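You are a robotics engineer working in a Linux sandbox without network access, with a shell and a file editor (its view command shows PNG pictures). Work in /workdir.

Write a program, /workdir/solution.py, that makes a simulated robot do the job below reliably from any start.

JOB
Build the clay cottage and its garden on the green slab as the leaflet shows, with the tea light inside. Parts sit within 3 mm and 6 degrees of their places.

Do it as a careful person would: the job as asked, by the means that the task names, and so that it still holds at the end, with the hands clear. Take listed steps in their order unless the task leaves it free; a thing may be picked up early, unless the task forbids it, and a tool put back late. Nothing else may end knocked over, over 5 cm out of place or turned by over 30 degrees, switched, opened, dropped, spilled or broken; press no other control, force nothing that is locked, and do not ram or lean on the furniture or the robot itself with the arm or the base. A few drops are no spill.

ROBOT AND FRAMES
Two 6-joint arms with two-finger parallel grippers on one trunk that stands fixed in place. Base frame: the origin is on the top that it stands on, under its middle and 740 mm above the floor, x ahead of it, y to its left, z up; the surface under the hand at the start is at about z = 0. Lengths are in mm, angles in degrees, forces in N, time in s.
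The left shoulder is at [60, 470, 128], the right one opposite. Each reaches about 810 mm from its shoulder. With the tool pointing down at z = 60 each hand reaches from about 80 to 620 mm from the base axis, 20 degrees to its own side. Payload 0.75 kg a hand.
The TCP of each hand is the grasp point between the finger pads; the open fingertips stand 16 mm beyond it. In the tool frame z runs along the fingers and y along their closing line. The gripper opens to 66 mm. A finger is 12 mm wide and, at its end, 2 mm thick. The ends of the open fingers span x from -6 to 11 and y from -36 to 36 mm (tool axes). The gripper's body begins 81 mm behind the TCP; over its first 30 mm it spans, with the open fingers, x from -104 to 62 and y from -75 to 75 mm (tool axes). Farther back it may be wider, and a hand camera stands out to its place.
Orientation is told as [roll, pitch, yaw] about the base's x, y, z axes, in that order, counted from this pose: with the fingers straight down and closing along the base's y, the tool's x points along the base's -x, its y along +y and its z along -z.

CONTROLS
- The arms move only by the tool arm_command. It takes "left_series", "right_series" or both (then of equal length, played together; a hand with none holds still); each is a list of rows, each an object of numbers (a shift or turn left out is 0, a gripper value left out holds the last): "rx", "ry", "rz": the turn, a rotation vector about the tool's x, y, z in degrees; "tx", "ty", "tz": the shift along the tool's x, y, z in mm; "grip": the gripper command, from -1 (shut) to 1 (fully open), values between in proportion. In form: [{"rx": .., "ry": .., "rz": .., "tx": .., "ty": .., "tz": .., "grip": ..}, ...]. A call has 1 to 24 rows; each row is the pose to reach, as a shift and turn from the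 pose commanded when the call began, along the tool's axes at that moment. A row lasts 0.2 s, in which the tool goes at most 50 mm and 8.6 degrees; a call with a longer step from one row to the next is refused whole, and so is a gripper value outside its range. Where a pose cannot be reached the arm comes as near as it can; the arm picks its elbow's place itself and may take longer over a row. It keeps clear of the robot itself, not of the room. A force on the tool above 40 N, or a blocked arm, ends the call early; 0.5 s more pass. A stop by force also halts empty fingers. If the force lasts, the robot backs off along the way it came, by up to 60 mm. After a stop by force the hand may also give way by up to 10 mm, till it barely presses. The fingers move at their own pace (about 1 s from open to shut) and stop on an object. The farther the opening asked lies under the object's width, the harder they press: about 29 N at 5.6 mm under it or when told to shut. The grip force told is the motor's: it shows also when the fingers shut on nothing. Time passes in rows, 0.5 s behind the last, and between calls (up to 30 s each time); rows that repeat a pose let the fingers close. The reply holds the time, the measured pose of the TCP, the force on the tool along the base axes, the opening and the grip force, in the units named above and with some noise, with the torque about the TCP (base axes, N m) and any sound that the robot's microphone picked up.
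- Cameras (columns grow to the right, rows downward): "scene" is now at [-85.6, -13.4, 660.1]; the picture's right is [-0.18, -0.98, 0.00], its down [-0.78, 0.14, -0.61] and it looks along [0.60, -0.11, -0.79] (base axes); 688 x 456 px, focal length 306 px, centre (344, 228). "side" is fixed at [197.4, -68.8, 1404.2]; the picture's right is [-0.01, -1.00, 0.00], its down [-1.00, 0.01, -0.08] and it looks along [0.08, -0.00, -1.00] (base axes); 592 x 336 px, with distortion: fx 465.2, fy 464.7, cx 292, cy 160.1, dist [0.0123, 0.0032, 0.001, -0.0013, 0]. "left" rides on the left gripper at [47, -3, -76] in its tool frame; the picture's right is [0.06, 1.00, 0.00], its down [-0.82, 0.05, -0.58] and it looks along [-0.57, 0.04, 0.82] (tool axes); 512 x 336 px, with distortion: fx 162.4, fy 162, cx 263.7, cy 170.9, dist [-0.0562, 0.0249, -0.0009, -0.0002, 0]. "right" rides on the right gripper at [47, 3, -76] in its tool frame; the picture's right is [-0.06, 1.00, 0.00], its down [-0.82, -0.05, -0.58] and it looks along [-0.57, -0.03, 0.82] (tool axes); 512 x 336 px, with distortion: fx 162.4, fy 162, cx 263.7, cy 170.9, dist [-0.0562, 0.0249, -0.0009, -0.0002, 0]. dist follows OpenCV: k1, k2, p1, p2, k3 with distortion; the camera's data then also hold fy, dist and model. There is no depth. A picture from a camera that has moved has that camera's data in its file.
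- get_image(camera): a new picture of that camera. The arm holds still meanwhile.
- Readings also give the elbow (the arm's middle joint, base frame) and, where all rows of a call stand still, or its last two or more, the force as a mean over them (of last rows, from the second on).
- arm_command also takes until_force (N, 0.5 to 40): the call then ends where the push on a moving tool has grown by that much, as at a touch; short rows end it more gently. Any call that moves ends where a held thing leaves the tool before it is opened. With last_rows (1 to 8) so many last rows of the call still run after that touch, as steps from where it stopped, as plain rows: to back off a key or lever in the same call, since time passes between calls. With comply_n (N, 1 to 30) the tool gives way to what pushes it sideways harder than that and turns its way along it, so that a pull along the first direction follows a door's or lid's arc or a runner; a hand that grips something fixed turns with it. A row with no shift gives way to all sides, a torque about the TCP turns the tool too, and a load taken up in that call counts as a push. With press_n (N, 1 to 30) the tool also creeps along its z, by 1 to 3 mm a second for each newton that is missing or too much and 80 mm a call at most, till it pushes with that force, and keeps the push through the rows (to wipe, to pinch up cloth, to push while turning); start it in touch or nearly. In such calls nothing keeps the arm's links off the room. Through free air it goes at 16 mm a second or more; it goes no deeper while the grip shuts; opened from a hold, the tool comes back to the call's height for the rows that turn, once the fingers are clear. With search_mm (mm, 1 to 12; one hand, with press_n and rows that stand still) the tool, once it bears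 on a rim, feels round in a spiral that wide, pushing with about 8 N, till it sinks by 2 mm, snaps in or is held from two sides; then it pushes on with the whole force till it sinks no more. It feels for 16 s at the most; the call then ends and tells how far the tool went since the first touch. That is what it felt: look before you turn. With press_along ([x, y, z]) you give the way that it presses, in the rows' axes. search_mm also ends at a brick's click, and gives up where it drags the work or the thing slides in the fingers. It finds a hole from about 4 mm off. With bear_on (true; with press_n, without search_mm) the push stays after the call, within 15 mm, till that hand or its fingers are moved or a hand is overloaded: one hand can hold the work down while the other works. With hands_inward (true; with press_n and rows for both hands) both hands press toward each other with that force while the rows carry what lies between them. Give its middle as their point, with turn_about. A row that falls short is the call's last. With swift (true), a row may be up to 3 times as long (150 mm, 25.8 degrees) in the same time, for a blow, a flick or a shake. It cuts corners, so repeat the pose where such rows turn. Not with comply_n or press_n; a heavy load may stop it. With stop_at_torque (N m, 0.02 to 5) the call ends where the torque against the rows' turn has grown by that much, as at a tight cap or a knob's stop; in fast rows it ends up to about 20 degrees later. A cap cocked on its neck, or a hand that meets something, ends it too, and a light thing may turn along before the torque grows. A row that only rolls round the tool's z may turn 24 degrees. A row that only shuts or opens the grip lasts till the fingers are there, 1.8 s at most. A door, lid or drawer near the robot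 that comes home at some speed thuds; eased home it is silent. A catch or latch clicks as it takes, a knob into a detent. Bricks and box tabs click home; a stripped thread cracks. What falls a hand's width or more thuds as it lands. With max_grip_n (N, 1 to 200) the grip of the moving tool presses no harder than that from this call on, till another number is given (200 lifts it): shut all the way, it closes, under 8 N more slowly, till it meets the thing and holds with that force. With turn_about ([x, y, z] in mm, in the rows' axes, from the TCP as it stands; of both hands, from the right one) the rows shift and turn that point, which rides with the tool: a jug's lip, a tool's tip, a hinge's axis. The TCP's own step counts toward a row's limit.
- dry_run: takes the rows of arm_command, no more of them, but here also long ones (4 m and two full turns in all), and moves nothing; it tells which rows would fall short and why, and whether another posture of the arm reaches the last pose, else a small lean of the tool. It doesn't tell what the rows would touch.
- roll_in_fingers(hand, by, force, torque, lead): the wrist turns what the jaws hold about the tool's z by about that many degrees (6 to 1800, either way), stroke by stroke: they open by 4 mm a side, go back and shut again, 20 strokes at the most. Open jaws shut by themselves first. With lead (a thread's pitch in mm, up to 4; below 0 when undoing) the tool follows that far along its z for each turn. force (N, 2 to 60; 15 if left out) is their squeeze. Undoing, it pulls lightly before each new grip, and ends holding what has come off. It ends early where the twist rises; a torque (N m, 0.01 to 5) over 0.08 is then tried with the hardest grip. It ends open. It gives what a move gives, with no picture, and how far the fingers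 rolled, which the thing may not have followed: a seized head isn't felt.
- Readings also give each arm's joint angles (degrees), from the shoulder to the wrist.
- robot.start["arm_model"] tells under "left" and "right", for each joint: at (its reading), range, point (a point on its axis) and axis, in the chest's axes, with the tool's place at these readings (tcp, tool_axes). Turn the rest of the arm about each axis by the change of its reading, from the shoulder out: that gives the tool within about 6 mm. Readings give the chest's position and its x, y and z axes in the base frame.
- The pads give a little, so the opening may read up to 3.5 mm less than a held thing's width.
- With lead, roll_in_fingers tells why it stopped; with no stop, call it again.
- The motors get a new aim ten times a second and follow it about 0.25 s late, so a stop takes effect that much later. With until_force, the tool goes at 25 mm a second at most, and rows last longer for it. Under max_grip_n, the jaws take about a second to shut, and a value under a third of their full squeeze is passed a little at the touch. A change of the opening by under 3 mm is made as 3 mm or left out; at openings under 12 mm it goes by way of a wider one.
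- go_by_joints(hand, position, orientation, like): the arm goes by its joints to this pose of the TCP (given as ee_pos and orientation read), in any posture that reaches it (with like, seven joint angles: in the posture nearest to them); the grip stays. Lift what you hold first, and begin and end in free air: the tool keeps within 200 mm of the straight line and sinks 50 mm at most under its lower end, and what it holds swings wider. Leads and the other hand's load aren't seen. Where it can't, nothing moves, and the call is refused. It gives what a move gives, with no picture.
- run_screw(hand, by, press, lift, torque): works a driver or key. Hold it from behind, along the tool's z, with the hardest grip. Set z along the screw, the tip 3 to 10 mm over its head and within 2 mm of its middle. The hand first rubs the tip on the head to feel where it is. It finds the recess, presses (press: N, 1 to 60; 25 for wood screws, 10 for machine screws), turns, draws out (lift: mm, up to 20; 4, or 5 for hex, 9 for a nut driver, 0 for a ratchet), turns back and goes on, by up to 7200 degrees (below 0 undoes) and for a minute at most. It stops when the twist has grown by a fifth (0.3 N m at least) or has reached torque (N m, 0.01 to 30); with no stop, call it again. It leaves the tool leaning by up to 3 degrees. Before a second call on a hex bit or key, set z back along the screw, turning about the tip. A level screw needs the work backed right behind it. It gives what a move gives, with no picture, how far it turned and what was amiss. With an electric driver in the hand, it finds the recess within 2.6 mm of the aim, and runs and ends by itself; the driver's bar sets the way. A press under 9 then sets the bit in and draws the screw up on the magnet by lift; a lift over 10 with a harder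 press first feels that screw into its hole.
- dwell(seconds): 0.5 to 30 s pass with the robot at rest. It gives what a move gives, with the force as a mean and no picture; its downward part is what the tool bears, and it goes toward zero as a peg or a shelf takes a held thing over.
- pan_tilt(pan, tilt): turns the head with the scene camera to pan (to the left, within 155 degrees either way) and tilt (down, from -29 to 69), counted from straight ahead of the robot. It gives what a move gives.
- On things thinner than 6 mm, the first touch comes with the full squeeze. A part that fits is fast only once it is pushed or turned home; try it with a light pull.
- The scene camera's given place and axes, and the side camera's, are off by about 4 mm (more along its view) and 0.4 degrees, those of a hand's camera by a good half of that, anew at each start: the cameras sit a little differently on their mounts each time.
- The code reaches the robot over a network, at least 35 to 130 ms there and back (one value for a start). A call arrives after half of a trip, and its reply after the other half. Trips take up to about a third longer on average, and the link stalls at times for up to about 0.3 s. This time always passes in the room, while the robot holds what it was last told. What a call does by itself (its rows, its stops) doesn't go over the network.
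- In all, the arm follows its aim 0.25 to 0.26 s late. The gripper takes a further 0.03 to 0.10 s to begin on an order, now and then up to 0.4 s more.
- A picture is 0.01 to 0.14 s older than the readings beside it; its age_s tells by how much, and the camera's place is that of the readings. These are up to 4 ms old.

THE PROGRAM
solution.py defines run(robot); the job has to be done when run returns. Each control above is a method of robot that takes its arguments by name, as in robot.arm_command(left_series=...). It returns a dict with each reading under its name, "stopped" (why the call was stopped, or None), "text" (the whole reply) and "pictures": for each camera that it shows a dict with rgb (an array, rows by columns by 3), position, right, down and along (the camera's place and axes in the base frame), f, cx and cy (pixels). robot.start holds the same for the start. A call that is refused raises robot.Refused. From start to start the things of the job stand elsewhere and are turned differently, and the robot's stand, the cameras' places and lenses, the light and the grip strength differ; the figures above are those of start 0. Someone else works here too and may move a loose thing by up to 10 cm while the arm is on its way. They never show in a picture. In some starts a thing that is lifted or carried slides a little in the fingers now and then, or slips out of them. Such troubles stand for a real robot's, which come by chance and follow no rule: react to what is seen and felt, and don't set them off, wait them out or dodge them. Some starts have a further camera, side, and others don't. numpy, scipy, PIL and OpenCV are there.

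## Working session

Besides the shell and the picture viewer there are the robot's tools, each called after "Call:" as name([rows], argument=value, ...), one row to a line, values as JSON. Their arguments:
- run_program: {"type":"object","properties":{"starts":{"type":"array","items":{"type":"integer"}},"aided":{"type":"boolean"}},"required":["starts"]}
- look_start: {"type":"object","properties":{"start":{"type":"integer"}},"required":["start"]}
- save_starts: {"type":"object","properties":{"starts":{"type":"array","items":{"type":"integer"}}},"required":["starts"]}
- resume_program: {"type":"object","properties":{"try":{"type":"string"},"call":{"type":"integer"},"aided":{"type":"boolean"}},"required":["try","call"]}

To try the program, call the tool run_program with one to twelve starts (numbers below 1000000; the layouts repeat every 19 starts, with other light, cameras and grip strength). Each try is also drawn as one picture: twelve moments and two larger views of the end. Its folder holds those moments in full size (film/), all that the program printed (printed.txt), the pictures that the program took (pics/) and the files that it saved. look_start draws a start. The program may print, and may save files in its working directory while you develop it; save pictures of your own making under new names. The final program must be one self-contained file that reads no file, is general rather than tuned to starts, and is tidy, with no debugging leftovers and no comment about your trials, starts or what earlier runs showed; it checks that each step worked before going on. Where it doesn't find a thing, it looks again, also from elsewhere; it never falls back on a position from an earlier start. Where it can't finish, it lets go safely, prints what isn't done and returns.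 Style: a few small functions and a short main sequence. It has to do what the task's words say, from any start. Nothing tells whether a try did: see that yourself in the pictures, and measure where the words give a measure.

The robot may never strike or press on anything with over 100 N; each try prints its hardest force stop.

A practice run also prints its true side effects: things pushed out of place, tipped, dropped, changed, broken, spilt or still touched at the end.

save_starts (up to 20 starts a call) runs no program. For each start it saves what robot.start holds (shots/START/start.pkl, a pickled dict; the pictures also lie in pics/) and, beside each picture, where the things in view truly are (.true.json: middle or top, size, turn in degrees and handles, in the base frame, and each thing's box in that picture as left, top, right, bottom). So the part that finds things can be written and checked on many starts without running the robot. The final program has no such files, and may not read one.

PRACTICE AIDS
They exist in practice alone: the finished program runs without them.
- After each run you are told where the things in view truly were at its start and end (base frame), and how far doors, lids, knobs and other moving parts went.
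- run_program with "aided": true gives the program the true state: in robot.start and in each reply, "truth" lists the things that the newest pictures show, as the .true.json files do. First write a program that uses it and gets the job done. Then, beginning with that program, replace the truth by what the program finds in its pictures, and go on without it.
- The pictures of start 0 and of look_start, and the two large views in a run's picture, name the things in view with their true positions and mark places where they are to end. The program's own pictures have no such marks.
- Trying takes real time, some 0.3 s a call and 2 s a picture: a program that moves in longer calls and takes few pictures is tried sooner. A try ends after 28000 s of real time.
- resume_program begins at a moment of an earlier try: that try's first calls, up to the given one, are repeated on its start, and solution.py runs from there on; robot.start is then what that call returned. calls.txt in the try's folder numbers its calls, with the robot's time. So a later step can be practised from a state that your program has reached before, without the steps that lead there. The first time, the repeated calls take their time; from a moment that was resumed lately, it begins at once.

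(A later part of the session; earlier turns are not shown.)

```bash
cd /workdir && cat src/c_arm.py src/d_view.py
```

```text
# ---------------------------------------------------------------- the arms

DOWN = np.diag([-1.0, 1.0, -1.0, 1.0])
LOWEST, HIGHEST = np.array([[-30, -80, 30, -120, 13, -163], [105, 65, 158, 120, 117, 163]])
RESERVE = np.array([10, 3.5, 12, 30, 7, 10])
PARKED = np.array([5.0, -20, 105, 0, 85, 0])
FRICTION = np.array([0.1, 0.6, 0.25, 0.12, 0.15, 0.15])
FINGERTIP = np.array([3.7, 0.0, 12.0])


def finger_balls():
    balls = [(x, 16, -70, 12) for x in (-8, 8)]
    for z in (15, 12, 8, 4, -1, -7, -14, -22, -31, -41, -52):
        back = 16 - z
        r = 0.9 + 0.125 * back
        for x in np.linspace(-1.2 - 0.3 * back + r, 8.6 + 0.27 * back - r, 4):
            balls.append((x, 0.1 * back + r, z, r + 0.3))
    return np.array(balls)


FINGER_BALLS = finger_balls()
HAND_BALLS = np.array([(-83, 0, -114, 33), (-45, 0, -125, 22), (52, 0, -82, 12), (33, 0, -87, 8),
                       (0, 0, -125, 33), (0, 0, -160, 36), (0, 0, -200, 42)]
                      + [(x, y, -92, 14) for x in (-9, 9) for y in range(-63, 64, 14)], float)


def placed_balls(T, balls):
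    return np.c_[apply(T, balls[:, :3]), balls[:, 3]]


def hand_balls(T, width):
    finger = FINGER_BALLS + (0, width / 2, 0, 0)
    return placed_balls(T, np.vstack([HAND_BALLS, finger, finger * (1, -1, 1, 1)]))


class Chain:
    """An arm's kinematics, with errors in its six joints, its stand (six) and its camera's mount (six)."""

    def __init__(self, side, errors=np.zeros(18)):
        self.side, self.errors = side, errors
        self.signs = np.array([side, 1, 1, side, 1, side])
        self.stand = nudged(shift(60, -470 * side, 128), errors[6:12])

    def links(self, q):
        a = (q + self.errors[:6]) * self.signs
        elbow = self.stand @ turn(z=a[0]) @ turn(y=a[1]) @ shift(59.55, 0, 300) @ turn(y=a[2])
        wrist = elbow @ shift(z=300) @ turn(z=a[3]) @ turn(y=a[4]) @ turn(z=a[5])
        return self.stand, elbow, wrist, wrist @ shift(z=199.77)

    def tool(self, q):
        return self.links(q)[-1]

    def joints(self, T):
        local = inv(self.stand) @ T
        wrist = apply(local, (0, 0, -199.77))
        upper, span = np.hypot(59.55, 300), np.linalg.norm(wrist)
        slope = np.degrees(np.arccos(wrist[2] / span))
        rise, fall = (np.degrees(np.arccos(max(-1, min(1, (a * a + span * span - b * b) / (2 * a * span)))))
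                      for a, b in ((upper, 300), (300, upper)))
        M = (turn(z=heading(wrist)) @ turn(y=slope + fall)).T @ local
        a = [heading(wrist), slope - rise - 11.227, rise + fall + 11.227,
             heading(M[:, 2]), lean(M), heading((-M[2, 0], M[2, 1]))]
        return np.array(a) * self.signs - self.errors[:6]

    def reach(self, T, reserve=0):
        """The joint angles for a tool pose, or None where it is out of easy reach by more than the reserve."""
        q = self.joints(T)
        return q if (q > LOWEST - reserve).all() and (q < HIGHEST + reserve).all() else None


class Arm:
    """One arm: where it is and what it holds, and moves along joint paths that allow for friction."""

    def __init__(self, robot, name):
        self.robot, self.name = robot, name
        self.nominal = self.chain = Chain(1 if name == "right" else -1)
        self.held = self.hold = self.grasp = self.other = None
        self.read(robot.start)
        self.mount = inv(self.tool) @ camera_pose(robot.start["pictures"][name])
        self.aim, self.target, self.sense = self.q, self.q, np.zeros(6)

    def read(self, reply):
        T = shift(*reply[self.name + "_ee_pos"])
        T[:3, :3] = Rotation.from_euler("xyz", reply[self.name + "_orientation"], degrees=True).as_matrix()
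        self.q = self.nominal.joints(T @ DOWN)
        self.width = reply[self.name + "_gripper_width"]

    @property
    def tool(self):
        return self.chain.tool(self.q)

    @property
    def lens(self):
        return nudged(self.mount, self.chain.errors[12:])

    def balls(self, q, width=None):
        shoulder, elbow, wrist, tool = self.chain.links(q)
        crook = apply(elbow @ turn(y=-q[2]), (-60, 0, 0))
        spine = np.vstack([np.linspace(elbow[:3, 3], wrist[:3, 3], 9)[:-1], np.linspace(shoulder[:3, 3], crook, 5)])
        return np.vstack([np.c_[spine, [32] * 8 + [48] * 5], hand_balls(tool, self.width if width is None else width)])

    def bare_room(self, q, things, width):
        """How far the arm alone, opened to this width, would keep off the things and itself."""
        balls = self.balls(q, width)
        return min(clearance(balls, things), cdist(balls[13:14, :3], balls[:13, :3]).min() - 45)

    def room(self, q, things):
        """How far the arm, with what it holds, keeps off the things, itself and the other arm."""
        balls, room = self.balls(q), self.bare_room(q, things, self.width)
        if self.held:
            dots = np.insert(apply(self.chain.tool(q) @ self.hold, self.held.solid.dots), 3, 1, axis=1)
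            balls, room = np.vstack([balls, dots]), clearance(dots, things, room)
        return min(room, between(balls, self.other.balls(self.other.q)))

    def anchor(self, q):
        """Goes to a posture by its absolute pose, after which the pose that rows count from is known."""
        T = self.nominal.tool(q)
        angles = Rotation.from_matrix((T @ DOWN)[:3, :3]).as_euler("xyz", degrees=True)
        self.read(self.robot.go_by_joints(hand=self.name, position=T[:3, 3].tolist(),
                                          orientation=angles.tolist(), like=np.insert(q, 2, 0).tolist()))
        self.aim, self.target, self.sense = q, q, np.clip((q - self.q) / FRICTION, -1, 1)

    def send(self, aims, **options):
        """Plays the joint aims as rows; a stop is a Trouble."""
        for first in range(0, len(aims), 20):
            start, part = inv(self.nominal.tool(self.aim)), aims[first:first + 20]
            steps = [gap(np.eye(4), start @ self.nominal.tool(q)) for q in part]
            rows = [dict(zip(("tx", "ty", "tz", "rx", "ry", "rz"), map(float, step))) for step in steps]
            reply = self.robot.arm_command(**{self.name + "_series": rows}, **options)
            self.read(reply)
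            self.aim = part[-1]
            if reply["stopped"] or "short" in reply["text"]:
                self.aim, self.target, self.sense = self.q, self.q, np.zeros(6)
                raise Trouble(f"the {self.name} arm was stopped: {reply['stopped']}")

    def play(self, postures, trust):
        """Plays a posture a row, each joint led by as much as its friction holds it back. Trust is the share
        of the last move's miss that is made good: all of it in free air, none of it in contact."""
        last = self.target + trust * (self.q - self.target)
        bias, aims = self.aim - last - self.sense * FRICTION, []
        for q in postures:
            self.sense = np.clip(self.sense + (q - last) / 0.1, -1, 1)
            aims.append(q + bias + self.sense * FRICTION)
            self.target = last = q
        self.send(aims + aims[-1:])

    def follow(self, path, pace=1.0, trust=1.0):
        """Goes through the joint postures, easing in and out."""
        starts = [self.target + trust * (self.q - self.target)] + path
        knots = np.vstack([np.linspace(a, b, 8, endpoint=False) for a, b in zip(starts, path)] + [path[-1]])
        poses = [self.nominal.tool(q) for q in knots]
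        costs = [max(np.divide(apart(A, B), (30, 5.8))) + 1e-6 for A, B in zip(poses, poses[1:])]
        along = np.r_[0, np.cumsum(costs)] / pace
        count = int(np.ceil(along[-1] + 1.2))
        speeds = np.minimum(1, 0.4 * (1 + np.minimum(np.arange(count), np.arange(count)[::-1])))
        marks = np.cumsum(speeds) / speeds.sum() * along[-1]
        self.play(np.stack([np.interp(marks, along, column) for column in knots.T], 1), trust)

    def line(self, start, end):
        """The joint postures along a straight move of the tool, or None where it leaves the reach."""
        count = int(max(np.divide(apart(start, end), (12, 6)))) + 1
        path = [self.chain.reach(nudged(start, gap(start, end) * (i + 1) / count), RESERVE) for i in range(count)]
        return None if any(q is None for q in path) else path

    def glide(self, T, pace=0.3, trust=1.0):
        path = self.line(self.chain.tool(self.target + trust * (self.q - self.target)), T)
        if path is None:
            raise Trouble(f"the {self.name} arm is at the end of its reach")
        self.follow(path, pace, trust)

    def settle(self, T, within=1.0):
        """Closes in on a pose through free air, in ever shorter moves."""
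        rest = gap(T, self.tool)
        distance = np.linalg.norm(rest[:3])
        for short in (10, 4):
            if distance > short + 3:
                self.glide(nudged(T, rest * short / distance))
        for _ in range(5):
            self.glide(T, 0.2, 0.7)
            if apart(self.tool, T)[0] < within:
                return

    def travel(self, goal, things):
        """Goes to a posture by the shortest clear way among some that lead over the things or round the other arm."""
        def detours(q):
            raised = [q - (0, rise, 0, 0, 0, 0) for rise in (8, 18)]
            folded = [np.r_[yaw, PARKED[1:5] - (15, 0, 0, 0), q[5]] for yaw in (q[0], min(q[0], 25))]
            backed = self.chain.reach(self.chain.tool(q) @ shift(z=-60), RESERVE)
            firsts = [[], raised[:1], raised[1:]] + [[backed]] * (backed is not None)
            return [first + second for first in firsts for second in ([], folded[:1], folded[1:])]

        @functools.cache
        def clear(a, b, margin):
            steps = np.linspace(a, b, int(np.max(abs(np.subtract(b, a)) / (1.5, 1.5, 2, 4, 4, 7))) + 2)[1:]
            return all(self.room(q, things) >= min(margin, *(room - 2 + np.abs(q - end).max() for end, room in ends))
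                       for first in range(4) for q in steps[first::4])

        ends = [(q, self.room(q, things)) for q in (self.q, goal)]
        ways = [[self.q] + out + back[::-1] + [goal] for out in detours(self.q) for back in detours(goal)]
        ways.sort(key=lambda way: np.linalg.norm(np.diff(way, axis=0) / (1, 1, 1, 2, 2, 2), axis=1).sum())
        for margin, way in itertools.product((22, 8), ways):
            if all(clear(tuple(a), tuple(b), margin) for a, b in zip(way, way[1:])):
                return self.follow(way[1:])
        note("no way", self.q, goal, ends[0][1], ends[1][1]) #dev
        raise Trouble(f"the {self.name} arm finds no clear way")

    def grip(self, width, **options):
        if abs(width - self.width) < 1:
            return
        rows = [{"grip": float(np.clip(width / 33 - 1, -1, 1))}]
        self.read(self.robot.arm_command(**{self.name + "_series": rows}, **options))

    def viewpoints(self, target, distances, slopes):
        """Postures from which the camera has the target in the clear part of its picture."""
        for distance, slope, side, roll in itertools.product(distances, slopes, range(0, 360, 20), (0, 180)):
            sight = shift(*target) @ turn(z=side) @ turn(y=-slope) @ DOWN @ shift(z=-distance) @ turn(z=roll)
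            q = self.chain.reach(sight @ turn(y=10) @ shift(*-self.lens[:3, 3]))
            if q is not None:
                yield q


def between(balls, others, padding=0.0):
    """The least distance between two sets of balls, their radii grown by the padding's share."""
    return (cdist(balls[:, :3], others[:, :3]) - (balls[:, 3:] + others[:, 3]) * (1 + padding)).min()


def camera_pose(picture):
    u, _, v = np.linalg.svd(np.c_[picture["right"], picture["down"], picture["along"]])
    T = shift(*picture["position"])
    T[:3, :3] = u @ v
    return T


# ---------------------------------------------------------------- pictures

# Ranges of log(red / green), log(blue / green) and log brightness, counted from those of the table's wood.
PAINTS = {"lawn": [(-0.6, -0.22), (-0.45, 0.05), (-1.8, 0.7)], "leaf": [(-0.9, -0.3), (-0.35, 0.08), (-1.8, -0.1)],
          "blue": [(-1.2, -0.22), (0.34, 1.4), (-1.2, 0.7)], "red": [(0.22, 1.4), (-0.4, 0.35), (-1.6, 0.6)],
          "brown": [(0.04, 0.28), (-0.4, 0.14), (-1.7, -0.25)], "white": [(-0.32, -0.04), (0.08, 0.44), (-0.6, 2)],
          "cream": [(-0.3, -0.04), (0.04, 0.36), (-0.6, 2)], "pine": [(-0.22, 0.04), (-0.1, 0.14), (0.22, 2)],
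          "flame": [(-0.2, 0.4), (-1.2, 0), (-0.4, 2)]}
WOOD = np.array([0.2, -0.33])

# A finger's cross-sections: z, its span in x, and its span outward from the gripping line.
FINGER_SECTIONS = [(16, -1.5, 9, 0.3, 3), (-39, -18, 20, 6, 22), (-46, -20, 26.5, 6.5, 25), (-53, -23, 27.5, 7, 26),
                   (-59, -22, 24, 7.5, 26), (-61, -17, 18, 7.5, 25), (-80, -17, 18, 7.5, 25), (-80, -19, 18, -40, 42),
                   (-90, -19, 10, -40, 42)]


class Edges:
    """Points on the edges of a thing that a picture should show: in space, in the picture, the way
    across the edge out of the face that shows, that face's paint, and whether the paint ends there."""

    def __init__(self, *columns):
        self.columns = columns
        self.points, self.pixels, self.across, self.paints, self.outline = columns

    def __len__(self):
        return len(self.points)

    def only(self, keep):
        return Edges(*(column[keep] for column in self.columns))


class View:
    """A picture with its camera's pose, and what of the robot stands in its way."""

    def __init__(self, picture, T, balls=()):
        self.image, self.T, self.balls = picture["rgb"].astype(np.float32), T, np.reshape(balls, (-1, 4))
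        self.focal = np.array([picture["f"], picture.get("fy", picture["f"])])
        self.centre = np.array([picture["cx"], picture["cy"]]) - 0.5
        self.distortion = np.array(picture.get("dist", np.zeros(5)), float)
        self.size = np.array(self.image.shape[1::-1])
        self.frame = np.pad(np.zeros(self.size[::-1] - 6, np.uint8), 3, constant_values=1)
        self.mask, self.q, self.doubt = self.frame, None, None

    def tints(self):
        """For each paint, how well each pixel has its colour, from 0 to 1."""
        soft = cv2.GaussianBlur(self.image, (0, 0), 0.7) + 8
        tones = np.log(np.dstack([soft[..., 0] / soft[..., 1], soft[..., 2] / soft[..., 1], soft.mean(2)]))
        unlike = np.abs(tones[..., :2] - WOOD).max(2) + self.mask
        wood = tones[unlike < 0.13]
        tones -= np.median(wood, 0) if len(wood) > 500 else np.float32([*WOOD, 4.85])
        tints = {}
        for paint, ranges in PAINTS.items():
            low, high = np.float32(ranges).T
            inside = np.minimum(tones - low, high - tones) / np.float32([0.06, 0.06, 0.2])
            tints[paint] = (0.5 + inside).clip(0, 1).prod(2) * (self.mask == 0)
        tints["pine or cream"] = np.maximum(tints["pine"], tints["cream"])
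        return tints

    def vivid(self):
        """The image with the wood's grain and shadows toned down and all other colours strengthened."""
        wood = unit(np.exp([WOOD[0], 0, WOOD[1]]))
        return self.image @ np.float32(2.2 * np.eye(3) - 1.4 * np.outer(wood, wood))

    def contrasts(self):
        """For eight directions, how much of an edge across it each pixel has, from 0 to 1."""
        soft = cv2.GaussianBlur(self.vivid, (0, 0), 1.0)
        gx, gy = cv2.Sobel(soft, -1, 1, 0) / 8, cv2.Sobel(soft, -1, 0, 1) / 8
        slopes = np.array([np.linalg.norm(gx * np.cos(a) + gy * np.sin(a), axis=2) for a in np.arange(8) * np.pi / 8])
        excess = (slopes - 0.7 * np.roll(slopes, 4, 0) - 1).clip(0)
        return 1.3 * excess / (excess + 8) * (self.mask == 0)

    def index(self, pixels):
        places = pixels.round().clip(0, self.size - 1).astype(int)
        return places[..., 1], places[..., 0]

    def mask_fingers(self, lens, width, margin):
        self.mask = self.frame.copy()
        for side in (-1, 1):
            rings = [level(rect(x0 - margin, x1 + margin, side * (width / 2 + y0 - margin),
                                side * (width / 2 + y1 + margin)), z) for z, x0, x1, y0, y1 in FINGER_SECTIONS]
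            for pair in zip(rings, rings[1:]):
                corners = self.pixels(apply(inv(lens), np.vstack(pair))).round().astype(np.int32)
                cv2.fillConvexPoly(self.mask, cv2.convexHull(corners), 1)
        self.mask = cv2.dilate(self.mask, np.ones((5, 5)))

    def pixels(self, local):
        x, y = (local[:, :2] / np.maximum(local[:, 2:], 1)).T
        k1, k2, p1, p2, k3 = self.distortion
        r = np.minimum(x * x + y * y, 5)
        gain = 1 + r * (k1 + r * (k2 + r * k3))
        bent = x * gain + 2 * p1 * x * y + p2 * (r + 2 * x * x), y * gain + p1 * (r + 2 * y * y) + 2 * p2 * x * y
        return np.stack(bent, 1) * self.focal + self.centre

    def project(self, points):
        return self.pixels(apply(inv(self.T), np.reshape(points, (-1, 3))))

    def shows(self, points, things):
        eye = self.T[:3, 3]
        seen = self.mask[self.index(self.project(points))] == 0
        for thing in things:
            if seen.any():
                back = inv(thing.T)
                seen[seen] = ~thing.solid.hides(apply(back, eye), apply(back, points[seen]))
        centres = self.balls[:, :3] - eye
        along = unit(points - eye) @ centres.T
        nearest = along.clip(0, np.linalg.norm(points - eye, axis=1, keepdims=True))
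        off = (centres ** 2).sum(1) + nearest * (nearest - 2 * along)
        return seen & (off > (self.balls[:, 3] + 2) ** 2).all(1)

    def edges(self, thing, others=(), spacing=2.0):
        solid, local = thing.solid, inv(self.T) @ thing.T
        front = (solid.normals @ inv(local)[:3, 3] > solid.offsets)[solid.sides]
        outline = front[:, 0] != front[:, 1]
        pieces = np.flatnonzero(outline | (solid.sharp & front[:, 0]))
        a, b = (apply(local, end[pieces]) for end in solid.pieces)
        chords = self.pixels(b) - self.pixels(a)
        lengths = np.linalg.norm(chords, axis=1) * (np.minimum(a[:, 2], b[:, 2]) > 15)
        total = np.r_[0, np.cumsum(lengths)]
        marks = np.arange(spacing / 2, total[-1], spacing)
        j = np.searchsorted(total, marks) - 1
        points = apply(self.T, a[j] + (b - a)[j] * ((marks - total[j]) / lengths[j])[:, None])
        second = (3 * front + (solid.normals @ thing.T[2, :3])[solid.sides])[pieces[j]].argmax(1)
        across = unit(chords)[j, ::-1] * np.where(second[:, None], (1, -1), (-1, 1))
        paints = solid.colours[solid.sides[pieces[j], second]]
        edges = Edges(points, self.project(points), across, paints, (outline | solid.painted)[pieces[j]])
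        seen = self.shows(points, [thing] + [other for other in others if other is not thing])
        return edges.only(seen & (paints != "wood"))


def sample(image, pixels):
    """The image's values at an array of places, whose last axis is (column, row)."""
    places = pixels.astype(np.float32).reshape(len(pixels), -1, 2)
    values = cv2.remap(image, places, None, cv2.INTER_CUBIC, borderMode=cv2.BORDER_REPLICATE)
    return values.reshape(pixels.shape[:-1] + image.shape[2:])
```

```bash
cd /workdir && cat src/e_fit.py src/f_world.py
```

```text
# ---------------------------------------------------------------- fitting shapes to pictures

def slack(sideways, height=0.0, tilt=0.0, spin=0.0):
    """How far a pose may be off, as columns of nudges."""
    return np.diag([sideways, sideways, height, tilt, tilt, spin]).astype(float)


def about(point, T):
    """Changes nudges that turn about a point into nudges of the pose T."""
    out = np.eye(6)
    out[:3, 3:] = np.radians(np.cross(np.eye(3), T[:3, 3] - point).T)
    return out


def find_edges(view, edges, reach):
    """How far across each edge point the picture has an edge, and how much that is worth."""
    steps = np.arange(-np.ceil(2 * reach) - 2, np.ceil(2 * reach) + 2.1, 0.5)
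    line = edges.pixels[:, None] + steps[:, None] * edges.across[:, None]
    beside = edges.across[:, None, ::-1] * (0.8, -0.8)
    profile = sum(sample(view.vivid, line + k * beside) for k in (-1, 0, 1)) / 3
    slope = 2 * np.linalg.norm(ndimage.gaussian_filter1d(profile, 1.0, axis=1, order=1), axis=2)
    before, here, after = slope[:, :-2], slope[:, 1:-1], slope[:, 2:]
    merit = ((here >= before) & (here > after) & (here > 4)) * np.minimum(here, 40)
    merit *= np.exp(-0.5 * (steps[1:-1] / (1.5 * reach)) ** 2)
    best = np.arange(len(edges)), merit.argmax(1)
    curve = np.minimum(before[best] - 2 * here[best] + after[best], -1e-3)
    offset = steps[1:-1][best[1]] + (0.25 * (before[best] - after[best]) / curve).clip(-0.5, 0.5)
    return offset, (merit[best] > 0) * np.minimum(here[best] / 16, 1)


def fit(views, things, slacks, others=(), reaches=(3, 2, 1.5, 1, 1)):
    """Moves the things and views that have slack till the things' edges lie on those in the pictures."""
    place = {item: slice(6 * i, 6 * i + 6) for i, item in enumerate(slacks)}
    first = {item: item.T for item in slacks}
    state = np.zeros(6 * len(slacks))
    for reach in reaches:
        blocks = []
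        for view, thing in itertools.product(views, things):
            edges = view.edges(thing, {*things, *others})
            if len(edges) < 6:
                continue
            pull = np.stack([((view.project(edges.points + 0.01 * axis) - edges.pixels) * edges.across).sum(1)
                             for axis in np.eye(3)], 1) / 0.01
            rows = np.zeros((len(edges), len(state)))
            for item, sign in ((thing, 1), (view, -1)):
                if item in slacks:
                    lever = np.radians(np.cross(edges.points - item.T[:3, 3], pull))
                    rows[:, place[item]] = sign * np.c_[pull, lever] @ slacks[item]
            bias = np.c_[0.25 * edges.outline, 0.07 * edges.across]
            blocks.append((rows, bias, *find_edges(view, edges, reach), np.zeros(len(edges))))
        step = np.zeros(len(state))
        for _ in range(4):
            normal, right = np.eye(len(state)), -state
            for rows, bias, offset, worth, shared in blocks:
                rest = offset - rows @ step
                weight = worth / (0.25 * reach ** 2 + (rest - shared) ** 2)
                blame = np.linalg.solve(np.eye(3) + (bias.T * weight) @ bias, bias.T * weight)
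                shared[:] = bias @ (blame @ rest)
                weighted = (rows - bias @ (blame @ rows)).T * weight
                normal, right = normal + weighted @ rows, right + weighted @ offset
            step = np.linalg.solve(normal, right)
        state += step
        for item in slacks:
            item.T = nudged(first[item], slacks[item] @ state[place[item]])
    for item in slacks:
        item.doubt = slacks[item] @ np.linalg.inv(normal)[place[item], place[item]] @ slacks[item].T


def support(view, edges, shifts=0.0):
    """How well the picture bears out each edge point, in contrast and in colour, for each set of shifts."""
    pixels = edges.pixels + shifts
    direction = np.round(np.arctan2(edges.across[:, 1], edges.across[:, 0]) * 8 / np.pi).astype(int) % 8
    contrast = view.contrasts[(direction, *view.index(pixels))]
    tint = np.zeros(contrast.shape)
    for paint in set(edges.paints):
        these = edges.paints == paint
        inside, outside = (view.tints[paint][view.index(pixels[..., these, :] + off * edges.across[these])]
                           for off in (-1.5, 2.5))
        tint[..., these] = inside * (1 - 0.7 * outside * edges.outline[these])
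    return contrast, 0.3 + 0.7 * tint


def rough_evidence(view, edges, shifts):
    contrast, colour = support(view, edges, shifts)
    return ((0.3 + 0.7 * contrast) * colour - 0.3).sum(-1)


def agreement(view, thing, others):
    """For each of a thing's edge points in a view, how surely the picture has it just there, from 0 to 1."""
    edges = view.edges(thing, others, 1.5)
    if len(edges) < 6:
        return np.zeros(0)
    contrast, colour = support(view, edges)
    offset, worth = find_edges(view, edges, 1)
    return (0.3 + 0.7 * np.minimum(1.5 * contrast, 1) * (worth > 0) * np.exp(-0.6 * offset ** 2)) * colour


def merit(view, thing, others):
    """How well a view bears out a thing's pose, from 0 to 1; undecided where little of the thing shows."""
    marks = agreement(view, thing, others)
    return (marks.sum() + 0.45 * 6) / (len(marks) + 6)


def swing(view, things, others, span):
    """Turns a camera by up to span degrees to where its picture agrees best with the things."""
    edges = Edges(*map(np.concatenate, zip(*(view.edges(thing, others, 5).columns for thing in things))))
    local = apply(inv(view.T), edges.points)
    turns = [turn(*span * np.array(t)) for t in itertools.product(*[np.linspace(-1, 1, n) for n in (23, 23, 7)])]
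    shifts = np.array([view.pixels(local @ T[:3, :3]) for T in turns]) - edges.pixels
    view.T = view.T @ turns[rough_evidence(view, edges, shifts).argmax()]


def fit_chain(arm, views):
    """Finds the errors of the arm that explain where its camera was; returns the views that they explain."""
    spread = np.repeat([1.0, 2.5, 6.0, 0.5, 3.0, 0.25], 3)
    scales = [np.linalg.inv(np.linalg.cholesky(4 * view.doubt + slack(0.15, 0.15, 0.04, 0.04) ** 2)) for view in views]

    def gaps(errors):
        chain, lens = Chain(arm.chain.side, errors), nudged(arm.mount, errors[12:])
        return [scale @ gap(chain.tool(view.q) @ lens, view.T) for view, scale in zip(views, scales)]

    def misfit(errors):
        return np.concatenate([step / (1 + step @ step / 20) ** 0.35 for step in gaps(errors)] + [errors / spread])

    errors = optimize.least_squares(misfit, np.zeros(18), x_scale=spread, max_nfev=40).x
    arm.chain = Chain(arm.chain.side, errors)
    return [view for view, step in zip(views, gaps(errors)) if step @ step < 60]


# ---------------------------------------------------------------- finding things

def patches(views, kind, places, others, count):
    """Those of the places at which all views show a patch of the kind's colour and size."""
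    merit = np.ones(len(places))
    for view in views:
        tint = view.tints[kind.paint].copy()
        for other in others:
            local = apply(inv(view.T) @ other.T, other.solid.dots)
            if other.kind.paint.startswith(kind.paint) and local[:, 2].min() > 15:
                hull = cv2.convexHull(view.pixels(local).round().astype(np.int32))
                cv2.polylines(cv2.fillConvexPoly(tint, hull, 0), [hull], True, 0, 3)
        local = apply(inv(view.T), places)
        sizes = np.round(2 * np.log2(0.5 * kind.girth * view.focal[0] / local[:, 2].clip(60)))
        blob = np.zeros(len(places))
        for size in np.unique(sizes):
            inner, outer = (cv2.GaussianBlur(tint, (0, 0), k * 2 ** (size / 2)) for k in (1, 2.5))
            blob[sizes == size] = (inner - 0.7 * outer)[view.index(view.pixels(local[sizes == size]))]
        merit *= blob.clip(0) ** (1 / len(views))
    while count and merit.max() > 0.04:
        best, count = places[merit.argmax()], count - 1
        merit[np.linalg.norm((places - best)[:, :2], axis=1) < 1.3 * kind.girth] = 0
        yield best


def resting_poses(kind, heart):
    """The ways in which a thing may lie with its heart at this point."""
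    for tilt in kind.tilts:
        span = 360 / len(kind.turns) if tilt % 180 == 0 else 360
        for yaw in np.arange(0, span, min(20, 400 / kind.radius)):
            yield shift(*heart) @ turn(z=yaw) @ turn(x=tilt) @ shift(*-kind.heart)


def fitted(views, kind, T, others, loose):
    """A thing fitted from this pose, with the evidence for it and, as merit, how well the worst view agrees."""
    thing = Thing(kind, T)
    fit(views, [thing], {thing: about(apply(T, kind.heart), T) @ loose}, others, (2, 1.5, 1, 1))
    marks = [agreement(view, thing, others) for view in views]
    thing.evidence = sum((mark - 0.4).sum() for mark in marks)
    thing.merit = min((mark.sum() + 0.45 * 6) / (len(mark) + 6) for mark in marks)
    return thing


def best_pose(views, kind, guesses, others, span, rise, loose):
    """Tries the guesses, shifted by up to span sideways and rise in height, and fits the best of them.
    Returns a thing in the best pose, with how well the worst view bears it out as its merit."""
    pixel = min(np.linalg.norm(guesses[0][:3, 3] - view.T[:3, 3]) / view.focal[0] for view in views)
    step = max(span / 14, rise / 4, 0.8 * pixel, 1.3)
    axes = [np.arange(-round(extent / step), round(extent / step) + 1) * step for extent in (span, span, rise)]
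    moves, rough = np.array(list(itertools.product(*axes))), []
    for T in guesses:
        heart, total = apply(T, kind.heart), np.zeros(len(moves))
        for view in views:
            spacing = max(1.5, kind.radius * view.focal[0] / np.linalg.norm(heart - view.T[:3, 3]) / 8)
            edges = view.edges(Thing(kind, T), others if len(guesses) < 20 else (), spacing)
            total += spacing * rough_evidence(view, edges, (view.project(heart + moves) - view.project(heart))[:, None])
        rough.append((total.max(), shift(*moves[total.argmax()]) @ T))
    rough.sort(key=lambda pair: -pair[0])
    tilts = [round(lean(T)) for _, T in rough]
    tried = [fitted(views, kind, T, others, loose) for i, (_, T) in enumerate(rough) if i < 3 or tilts[i] not in tilts[:i]]
    best = max(tried, key=lambda thing: thing.evidence)
    if len(kind.turns) == 1:
        tried.append(fitted(views, kind, best.T @ turn(z=180), others, loose))
    return max(tried, key=lambda thing: thing.evidence)


# ---------------------------------------------------------------- the table

# What the arms keep off: the camera's mast, and, counted from the board, the leaflet, the pots and the walls.
MAST = Kind("mast", loft([level(oval(0, 0, 62), 0), level(oval(-100, 0, 55), 700)], "grey"))
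SURROUNDS = [Kind("leaflet", loft([level(rect(-215, 235, 190, 500), -9), level(rect(-215, 235, 335, 500), 260)], "grey")),
             Kind("pots", prism(rect(-700, 700, 245, 500), -9, 90, "grey")),
             Kind("back wall of the room", prism(rect(-900, 900, 330, 600), -9, 900, "grey")),
             Kind("side wall of the room", prism(rect(-900, -630, -900, 600), -9, 900, "grey"))]
UNSURVEYED = Kind("whatever lies about", moved(turn(z=-90), prism(mirrored([(190, 0), (650, 230), (650, 700)]), 0, 70, "grey")))


def grid(xs, ys, zs):
    return np.stack(np.meshgrid(xs, ys, zs), -1).reshape(-1, 3).astype(float)


class Seat:
    """A place for a part on another thing. Its gates are the heights above it at which the part enters something."""

    def __init__(self, kind, base, place, *gates):
        self.kind, self.base, self.place, self.gates = kind, base, place, gates

    @property
    def T(self):
        return self.base.T @ self.place


class Table:
    """What is known of the things on the table, and the leaflet's steps as lists of seats."""

    def __init__(self):
        slab, rack, block = self.stands = [Thing(kind) for kind in (SLAB, RACK, BLOCK)]
        self.slab, self.rack, self.block, self.board = slab, rack, block, Thing(BOARD)
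        roof, trunk = Thing(ROOF), Thing(TRUNK)
        self.parts = ([Thing(kind) for kind in RACK_LOAD] + [roof, trunk]
                      + [Thing(kind) for kind in (FENCE, CROWN, LIGHT, CHIMNEY, TOADSTOOL, TOADSTOOL, TOADSTOOL)])
        self.steps = [
            [Seat(DOOR, slab, shift(-44, -14, -14), 14, 4), Seat(LIGHT, slab, HOUSE @ shift(z=-6), 6)],
            [Seat(FRONT, slab, HOUSE @ shift(0, -32, -10), 51, 10), Seat(BACK, slab, HOUSE @ shift(0, 32, -10), 10)],
            [Seat(GABLE, slab, HOUSE @ shift(x) @ turn(z=90), 52, 21) for x in (-43, 43)],
            [Seat(ROOF, slab, HOUSE @ shift(z=45), 40)],
            [Seat(CHIMNEY, roof, shift(26, 0, 51), 13)],
            [Seat(TRUNK, slab, TRUNK_HOLE @ shift(z=-14), 14)],
            [Seat(CROWN, trunk, shift(z=48), 14)],
            [Seat(FENCE, slab, shift(58, -58, -12), 12)],
            [Seat(TOADSTOOL, slab, T @ shift(z=-12), 12) for T in TOADSTOOL_HOLES]]
        self.stores = ([Seat(kind, rack, T, 12) for kind, T in zip(RACK_LOAD, RACK_SLOTS)]
                       + [Seat(FENCE, block, shift(0, 20, -12), 12), Seat(TRUNK, block, shift(30, 85, -14), 14)])
        self.rests = ([Seat(TOADSTOOL, block, T @ shift(z=-12), 12) for T in BLOCK_HOLES]
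                      + [Seat(CHIMNEY, block, BLOCK_SOCKET @ shift(z=-12), 12)] + self.steps[-1])
        self.built = {}

    def things(self, *left_out):
        return [thing for thing in self.stands + [self.board] + self.parts
                if thing.T is not None and thing not in left_out]

    def obstacles(self, *left_out):
        fixed = [] if self.board.T is None else [Thing(kind, self.board.T) for kind in SURROUNDS]
        return self.things(*left_out) + fixed + [Thing(MAST, np.eye(4))]

    def loose(self):
        return [part for part in self.parts if part not in self.built.values()]

    def free(self, seats, part):
        """Those of the seats that take this part and hold no other."""
        return [seat for seat in seats if seat.kind is part.kind
                and all(apart(seat.T, other.T)[0] > 15 for other in self.things(part) if other.kind is part.kind)]

    def carry_along(self, stand, before):
        """Lets the parts that were on a stand in its former pose follow it."""
        for part in self.things(self.board, *self.stands):
            if (abs(apply(inv(before), part.middle)) < stand.solid.high + (0, 0, 130)).all():
                part.T = stand.T @ inv(before) @ part.T

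    def find_stand(self, view, stand, kind):
        others, before = [other for other in self.stands if other is not stand and other.T is not None], stand.T
        places = grid(range(150, 520, 4), range(-520, 520, 4), 9 - kind.solid.low[2] + kind.heart[2])
        guesses = [T for heart in patches([view], kind, places, others, 3) for T in resting_poses(kind, heart)]
        best = guesses and best_pose([view], kind, guesses, others, 45, 0, slack(5, spin=3))
        if not best or best.merit < 0.3:
            raise Trouble(f"the {kind.name} is not to be seen")
        note("stand", kind.name, best.T[:3, 3], best.merit) #dev
        stand.T = best.T
        if before is not None:
            self.carry_along(stand, before)

    def place_board(self):
        along = heading(self.block.T[:3, 3] - self.rack.T[:3, 3]) + 1
        self.board.T = shift(*self.rack.T[:2, 3], 9) @ turn(z=along) @ shift(230)

    def grounded(self, kind, T, eye):
        """A pose moved along the line of sight till the thing rests on a stand, the board or the table."""
        ray, low = apply(T, kind.heart) - eye, apply(T, kind.solid.corners)[:, 2].min()
        for ground in self.stands + [self.board]:
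            moved_pose = shift(*ray * (ground.T[2, 3] - low) / ray[2]) @ T
            if (abs(apply(inv(ground.T) @ moved_pose, kind.heart)) < ground.solid.high)[:2].all():
                return moved_pose
        return shift(*ray * -low / ray[2]) @ T

    def spot(self, view, part):
        """Looks for a part all over the table in a view from above; its pose is None if it isn't there."""
        kind, others, eye = part.kind, self.things(part), view.T[:3, 3]
        seated = [seat.T for seat in self.free(self.stores + self.rests, part)]
        best = seated and best_pose([view], kind, seated, others, 3, 0, slack(1.5, spin=1))
        if not best or best.merit < 0.5:
            ground = grid(range(-560, 590, 2), range(-400, 250, 2), -9)
            ground = apply(self.board.T, ground[(ground[:, 1] < 180) | (ground[:, 0] > 240)])
            ground = ground[(ground[:, 0] > 0) & (cdist(ground, [(60, -470, 0), (60, 470, 0)]).min(1) > 100)]
            places = ground + (eye - ground) * (9 + 0.7 * kind.heart[2]) / eye[2]
            guesses = [self.grounded(kind, T, eye) for heart in patches([view], kind, places, others, 5)
                       for T in resting_poses(kind, heart)]
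            found = guesses and best_pose([view], kind, guesses, others, 3 + kind.radius / 6, 0, slack(3, spin=8))
            best = found if not best or found and found.merit > best.merit + 0.05 else best
        part.T = best.T if best and best.merit > 0.42 else None
        note("spot", kind.name, best and best.middle, best and lean(best.T), best and best.merit) #dev
```

```bash
cd /workdir && cat src/g_look.py src/h_plan.py
```

```text
# ---------------------------------------------------------------- looking

def scattered(postures, count, taken):
    """So many of the postures that lie far from each other and from those taken."""
    postures, scale = np.array(postures), (1, 1, 1, 1, 1, 2.5)
    for _ in range(count if len(postures) else 0):
        taken = taken + [postures[cdist(postures / scale, np.array(taken) / scale).min(1).argmax()]]
        yield taken[-1]


class Lookout:
    """Keeps what is known of the table up to date with the cameras."""

    def __init__(self, robot, arms, table):
        self.robot, self.arms, self.table = robot, arms, table
        self.scene_pose, self.close_ups = None, []

    def hand_view(self, arm, picture, margin=0.5):
        q = arm.nominal.joints(camera_pose(picture) @ inv(arm.mount))
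        view = View(picture, arm.chain.tool(q) @ arm.lens, arm.other.balls(arm.other.q))
        view.mask_fingers(arm.lens, arm.width, margin)
        view.q = q
        view.meta = (len(_LOG) - 1, arm.name, arm.lens, arm.width, margin) #dev
        return view

    def look(self, arm, margin=0.5):
        view = self.hand_view(arm, self.robot.get_image(camera=arm.name)["pictures"][arm.name], margin)
        arm.q = view.q
        return view

    def overview(self):
        picture = self.robot.get_image(camera="scene")["pictures"]["scene"]
        T = camera_pose(picture) if self.scene_pose is None else self.scene_pose
        view = View(picture, T, np.vstack([arm.balls(arm.q) for arm in self.arms]))
        view.meta = (len(_LOG) - 1, "scene") #dev
        return view

    def tour(self, arm, stand, count, earlier):
        """Pictures of a stand from very different postures."""
        things = self.table.obstacles() + [Thing(UNSURVEYED, np.eye(4))]
        postures = [q for q in arm.viewpoints(stand.T[:3, 3], (195, 240), (10, 30, 48)) if arm.room(q, things) > 25]
        postures, views = list(scattered(postures, count, [PARKED] + [view.q for view in earlier])), []
        while postures:
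            with contextlib.suppress(Trouble):
                arm.travel(postures.pop(cdist(postures, [arm.q]).argmin()), things)
                self.robot.dwell(seconds=0.5)
                views.append(self.look(arm, 4))
        return views

    def calibrate(self, arm, stand):
        """Finds an arm's errors from pictures of the slab, then measures a further stand and refines both."""
        slab, things, views = self.table.slab, self.table.things(), []
        for count in (7, 4, 4):
            for view in self.tour(arm, slab, count, views):
                view.T = arm.nominal.tool(view.q) @ arm.mount
                swing(view, [slab], things, 9)
                fit([view], [slab], {view: slack(7, 7, 3, 3)}, things, (6, 4, 3, 2, 1.5, 1))
                views.append(view)
            good = [view for view in views if merit(view, slab, things) > 0.6]
            note("cal", arm.name, np.array([merit(view, slab, things) for view in views])) #dev
            if len(good) >= 5 and len(fit_chain(arm, good)) >= 5:
                break
        else:
            raise Trouble(f"the {arm.name} camera doesn't make out the slab")
        beside = self.tour(arm, stand, 3, views)
        views, before = views + beside, stand.T
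        stand.T = best_pose(beside, stand.kind, [before], self.table.things(stand), 10, 0, slack(4, spin=2)).T
        for _ in range(2):
            for view in views:
                view.T = arm.chain.tool(view.q) @ arm.lens
            fit(views, [slab, stand], {**dict.fromkeys(views, slack(2, 2, 1, 1)), stand: slack(2, spin=1)}, things)
            self.table.carry_along(stand, before)
            before = stand.T
            fit_chain(arm, views)
        note("cal", arm.chain.errors, np.std([gap(arm.chain.tool(v.q) @ arm.lens, v.T) for v in views], 0), stand.T[:3, 3]); snap("cal", views) #dev

    def survey(self):
        """Finds the stands, calibrates the arms and the scene camera on them, and finds the parts."""
        table = self.table
        for pan, tilt in ((-8, 57), (10, 50), (-25, 50)):
            self.robot.pan_tilt(pan=pan, tilt=tilt)
            view = self.overview()
            with contextlib.suppress(Trouble):
                for stand, kind in zip(table.stands, (SLAB, FULL_RACK, BLOCK)):
                    table.find_stand(view, stand, kind)
                break
        else:
            raise Trouble("the slab, the rack and the block are not all to be seen")
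        table.place_board()
        for part, slot in zip(table.parts, RACK_SLOTS):
            part.T = table.rack.T @ slot
        for arm, stand in zip(self.arms, sorted(table.stands[1:], key=lambda stand: -stand.T[1, 3])):
            self.calibrate(arm, stand)
            arm.travel(PARKED, table.obstacles() + [Thing(UNSURVEYED, np.eye(4))])
        table.place_board()
        view = self.overview()
        fit([view], table.stands, {view: slack(5, 5, 0.5, 0.5)}, table.things())
        self.scene_pose = view.T
        for part in table.parts:
            table.spot(view, part)
        snap("survey", [view]) #dev

    def refresh(self, *doubted):
        """Looks from above for the things that are no longer where they were."""
        table, view = self.table, self.overview()
        for stand in table.stands:
            if merit(view, stand, table.things()) < 0.45:
                table.find_stand(view, stand, stand.kind)
        note("refresh", *["%s%d" % (t.kind.name[:2], 100 * merit(view, t, table.things())) for t in table.things(table.board)]) #dev
        for part in table.loose():
            if all(part is not arm.held for arm in self.arms):
                if part in doubted or part.T is None or merit(view, part, table.things()) < 0.38:
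                    table.spot(view, part)
        snap("refresh", [view]) #dev

    def observe(self, arm, part, earlier, keep_off=None):
        """Takes a picture of a part from where it shows best, and from another side than the earlier views."""
        things, others = self.table.obstacles(), self.table.things(part)
        dots = apply(part.T, part.solid.dots[::len(part.solid.dots) // 60 + 1])
        rays = [unit(part.middle - view.T[:3, 3]) for view in earlier]
        trial, choices = self.hand_view(arm, self.robot.start["pictures"][arm.name]), []
        for q in arm.viewpoints(part.middle, (135, 165, 210, 270, 350), (20, 40, 58, 72)):
            if arm.room(q, things) > 16 and (keep_off is None or between(arm.balls(q), keep_off) > 16):
                trial.T = arm.chain.tool(q) @ arm.lens
                sight = part.middle - trial.T[:3, 3]
                sine = min((np.linalg.norm(np.cross(unit(sight), ray)) for ray in rays), default=1)
                worth = sine * trial.shows(dots, others).mean() / np.linalg.norm(sight)
                choices.append((worth / (1 + np.abs(q - arm.q).max() / 600), q))
        for _, q in sorted(choices, key=lambda choice: -choice[0])[:4]:
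            with contextlib.suppress(Trouble):
                arm.travel(q, things)
                self.robot.dwell(seconds=0.5)
                return self.look(arm)
        raise Trouble(f"the {arm.name} camera gets no view of the {part.kind.name}")

    def locate(self, part):
        """Measures a resting part from two sides with the nearer hand's camera."""
        arm = min(self.arms, key=lambda arm: apart(arm.chain.stand, part.T)[0])
        kind, others, views = part.kind, self.table.things(part), []
        for _ in range(2):
            views.append(self.observe(arm, part, views))
        best = best_pose(views, kind, [part.T], others, 8, 5, slack(3, 3, 3, 4))
        if best.merit < 0.5 or lean(best.T) > 4:
            around = np.arange(-30, 31, 2)
            places = grid(around + part.middle[0], around + part.middle[1], range(4, int(part.middle[2]) + 40, 2))
            guesses = [T for heart in patches(views, kind, places, others, 2) for T in resting_poses(kind, heart)]
            span = 2 + kind.radius / 6
            found = guesses and best_pose(views, kind, guesses, others, span, span, slack(3, 3, 10, 10))
            best = found if found and found.evidence > best.evidence else best
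        note("locate", kind.name, best.middle, lean(best.T), best.merit, "from", part.middle); snap("locate", views, best) #dev
        if best.merit < 0.35:
            raise Trouble(f"the {kind.name} is not where it was seen")
        part.T, self.close_ups = best.T, views

    def recheck(self, arm, part):
        """Measures a part once more with the hand that is about to take it."""
        view, others = self.look(arm), self.table.things(part)
        before = part.T #dev
        slacks = {**dict.fromkeys(self.close_ups, slack(0.6, 0.6, 0.15, 0.15)), part: slack(1.5, 1.5, 2, 2)}
        fit(self.close_ups + [view], [part], slacks, others, (2, 1.5, 1))
        note("recheck", gap(before, part.T), merit(view, part, others)); snap("recheck", self.close_ups + [view], part) #dev
        if merit(view, part, others) < 0.3:
            raise Trouble(f"the {part.kind.name} has moved")

    def gauge(self, arm, views, seat=None, span=2):
        """Measures how a part sits in the arm's hand; the first view is that hand's. Given a seat, returns
        the part's pose in it, as that arm reckons poses."""
        part, table = arm.held, self.table
        part.T, others = arm.tool @ arm.hold, table.things(part)
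        if seat:
            stand = seat.base if seat.base in table.stands else table.slab
            before = stand.T
            slacks = {seat.base: slack(0.7, 0.5, 0.7, 0.7), stand: slack(1, spin=0.4)}
            fit(views, list(slacks), {**slacks, **dict.fromkeys(views, slack(0.7, 0.7, 0.2, 0.2))}, others + [part])
            base = seat.base.T
            table.carry_along(stand, before)
            seat.base.T = base
        tool = views[0].T @ inv(arm.lens)
        loose = np.kron(np.eye(2), tool[:3, :3]) * (2, 1, 2, 1.5, 4, 1.5)
        tip = tool @ shift(*FINGERTIP)
        guesses = [tip @ turn(y=a) @ inv(tip) @ tool @ arm.hold for a in np.arange(-(span // 3), span // 3 + 1) * 7]
        best = best_pose(views, part.kind, guesses, others, span, span, loose)
        note("gauge slip", gap(arm.hold, inv(tool) @ best.T), "merit", best.merit, "off", seat and gap(np.eye(4), inv(best.twin(seat.T)) @ best.T), "corr", gap(arm.tool, tool), "doubt", np.sqrt(np.diag(best.doubt))); snap("gauge", views, best) #dev
        if best.merit < 0.15:
            raise Trouble(f"the {part.kind.name} is not to be made out in the fingers")
        part.T, arm.hold, self.close_ups = best.T, inv(tool) @ best.T, views
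        return seat and arm.tool @ inv(tool) @ part.twin(seat.T)

    def inspect(self, part, seat):
        """Measures a part that has been set down, and tells whether it is in its seat."""
        views, others = [self.look(arm) for arm in self.arms], self.table.things(part)
        fit(views, list({self.table.slab, seat.base}), dict.fromkeys(views, slack(1.5, 1, 0.3, 0.5)), others + [part])
        best = best_pose(views, part.kind, [part.twin(seat.T), part.T], others, 3, 3, slack(1.5, 1.5, 2, 2))
        note("inspect", best.merit, gap(np.eye(4), inv(best.twin(seat.T)) @ best.T)); snap("inspect", views, best) #dev
        part.T = best.T
        distance, angle = apart(part.twin(seat.T), part.T)
        return best.merit > 0.4 and distance < 2.2 and angle < 5


# ---------------------------------------------------------------- planning grasps

BACK_OFF = shift(z=-38)
HEADROOM = 16
NARROWEST_OPENING = 9


class Grasp:
    """The tool's pose in a part's frame, the part's width between the fingers, and how much it is to be avoided."""

    def __init__(self, T, width, cost):
        self.T, self.width, self.cost = T, width, cost


def pinches(T, width, cost=0.0, tilts=(-60, -45, -30, -15, 0, 15, 30, 40, 50, 60, 70)):
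    """Grasps with the fingertips at T, closing along its y, tilted so that the camera gets lower."""
    return [Grasp(T @ turn(y=-tilt) @ DOWN @ shift(*-FINGERTIP), width, cost + min(((tilt - 20) / 40) ** 2, 3))
            for tilt in tilts]


ABOUT = [np.eye(4), turn(z=180)]
ALL_ROUND = range(-180, 180, 20)
GRASPS = {
    DOOR: pinches(shift(z=41), 8),
    LIGHT: pinches(shift(z=13), 38),
    FRONT: [grasp for S in ABOUT for x, z, cost in ((9, 51, 0), (30, 53, 2), (-32, 54, 3))
            for grasp in pinches(shift(x, 0, z) @ S, 8, cost)],
    BACK: [grasp for x, z, cost in ((0, 47, 0), (29, 52, 2), (-29, 52, 2)) for grasp in pinches(shift(x, 0, z), 8, cost)],
    GABLE: [grasp for x, z, cost in ((0, 66, 0), (22, 57, 2), (-22, 57, 2)) for grasp in pinches(shift(x, 0, z), 8, cost)],
    ROOF: [grasp for S in ABOUT for grasp in pinches(shift(z=53) @ S, 22, 0, range(-45, 50, 15))],
    CHIMNEY: pinches(shift(z=22.5), 20),
    TRUNK: pinches(shift(z=37), 14),
    CROWN: pinches(shift(z=19), 46),
    FENCE: [grasp for x in range(-28, 29, 14) for grasp in pinches(shift(x, 0, 30), 6, abs(x) / 14)],
    TOADSTOOL: pinches(shift(z=26), 24) + pinches(shift(z=9), 8, 4, range(120, 241, 20)),
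}


def effort(arm, grasp, T, rise, things):
    """How hard it is for the arm to come to a part at T with this grasp and to raise it; infinite if it can't."""
    tool, room = T @ grasp.T, 30
    postures = [arm.chain.reach(pose) for pose in (tool, shift(z=rise) @ tool, tool @ BACK_OFF, tool @ shift(z=-18))]
    if any(q is None for q in postures):
        return np.inf
    for q in postures:
        room = min(room, arm.bare_room(q, things, grasp.width + NARROWEST_OPENING))
        if room < 0.8:
            return np.inf
    margins = np.minimum(np.array(postures) - LOWEST, HIGHEST - np.array(postures)).min(0)
    return 4 / room + (4 / (margins + 4)).sum()


def stances(hands, kind, T, rise, things):
    """For those of the hands (arm, grasp) that can serve a part at T: the effort and the part's pose to use."""
    found = {}
    for hand in hands:
        efforts = [effort(*hand, T @ S, rise, things) for S in kind.turns]
        if min(efforts) < np.inf:
            found[hand] = min(efforts), T @ kind.turns[np.argmin(efforts)]
    return found


def meeting(kind, giver, taker, things):
    """A pose in the air in which one hand (arm, grasp) can pass a part to another: as each of them counts it."""
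    (arm, grasp), (other, second) = giver, taker
    holding = hand_balls(grasp.T, grasp.width + 4)
    gaps = [between(holding, hand_balls(S @ second.T, second.width + 4), 0.2) for S in kind.turns]
    if max(gaps) < 3:
        return None
    S = kind.turns[np.argmax(gaps)]
    backs = [-T[:3, 2] for T in (grasp.T, S @ second.T)]
    shoulders = arm.chain.stand[:3, 3] - other.chain.stand[:3, 3]
    facing = np.eye(4)
    facing[:3, :3] = Rotation.align_vectors([unit(shoulders), UP], [unit(backs[0] - backs[1]), unit(sum(backs) + 0.01)],
                                            (9, 1))[0].as_matrix()
    choices = []
    for place, a, b, c in itertools.product(grid((220, 320), (-90, 0, 90), (150, 240)), (0, -25, 25), (0, -40, 40), (0, -30, 30)):
        T = shift(*place) @ turn(z=c) @ turn(x=a) @ turn(y=b) @ facing @ shift(*-kind.solid.middle)
        if other.chain.reach(T @ S @ second.T) is not None:
            choices.append((effort(arm, grasp, T, 0, things) + effort(other, second, T @ S, 0, things) + place[2] / 200, T))
    cost, T = min(choices, key=lambda choice: choice[0], default=(np.inf, None))
    return (T, T @ S) if cost < np.inf else None


class Leg:
    """One hand's share in bringing a part to its seat: it takes the part in the pose start, carries it to the
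    pose end, and there sets it into a seat or, with none, holds it out to the other hand."""

    def __init__(self, hand, start, end, seat):
        (self.arm, self.grasp), self.start, self.end, self.seat = hand, start, end, seat


def route(table, arms, part, seat, holder=None):
    """The easiest legs that bring a part into a seat, from where it rests or from the hand that holds it."""
    kind, things = part.kind, table.obstacles(part)
    hands = list(itertools.product(arms, GRASPS[kind])) + [holder] * bool(holder)
    starts = {holder: (0, None)} if holder else stances(hands, kind, part.T, 14 + HEADROOM, things)
    rests = [rest for rest in table.free(table.rests, part) if rest is not seat]
    serving = functools.cache(lambda place: stances(hands, kind, place.T, place.gates[0] + HEADROOM, things))
    queue, order, done = [], itertools.count(), set()

    def offer(cost, hand, end, place, onward):
        cost += hand[1].cost
        heapq.heappush(queue, (cost + starts.get(hand, [14])[0], next(order), cost, hand, end, place, onward))

    for hand, (cost, end) in serving(seat).items():
        offer(cost, hand, end, seat, [])
    while queue:
        *_, cost, hand, end, place, onward = heapq.heappop(queue)
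        if hand in done:
            continue
        if place is None:
            taker = onward[0].arm, onward[0].grasp
            poses = meeting(kind, hand, taker, things)
            if poses is None:
                continue
            end, onward = poses[0], [Leg(taker, poses[1], onward[0].end, onward[0].seat)] + onward[1:]
        done.add(hand)
        if hand in starts:
            return [Leg(hand, starts[hand][1], end, place)] + onward
        for rest in rests:
            if hand in serving(rest):
                extra, start = serving(rest)[hand]
                for bringer, (more, pose) in serving(rest).items():
                    offer(cost + 6 + extra + more, bringer, pose, rest, [Leg(hand, start, end, place)] + onward)
        for giver in hands:
            if giver[0] is not hand[0]:
                offer(cost + 12, giver, None, None, [Leg(hand, None, end, place)] + onward)
    raise Trouble(f"no grasp brings the {kind.name} to its place")
```

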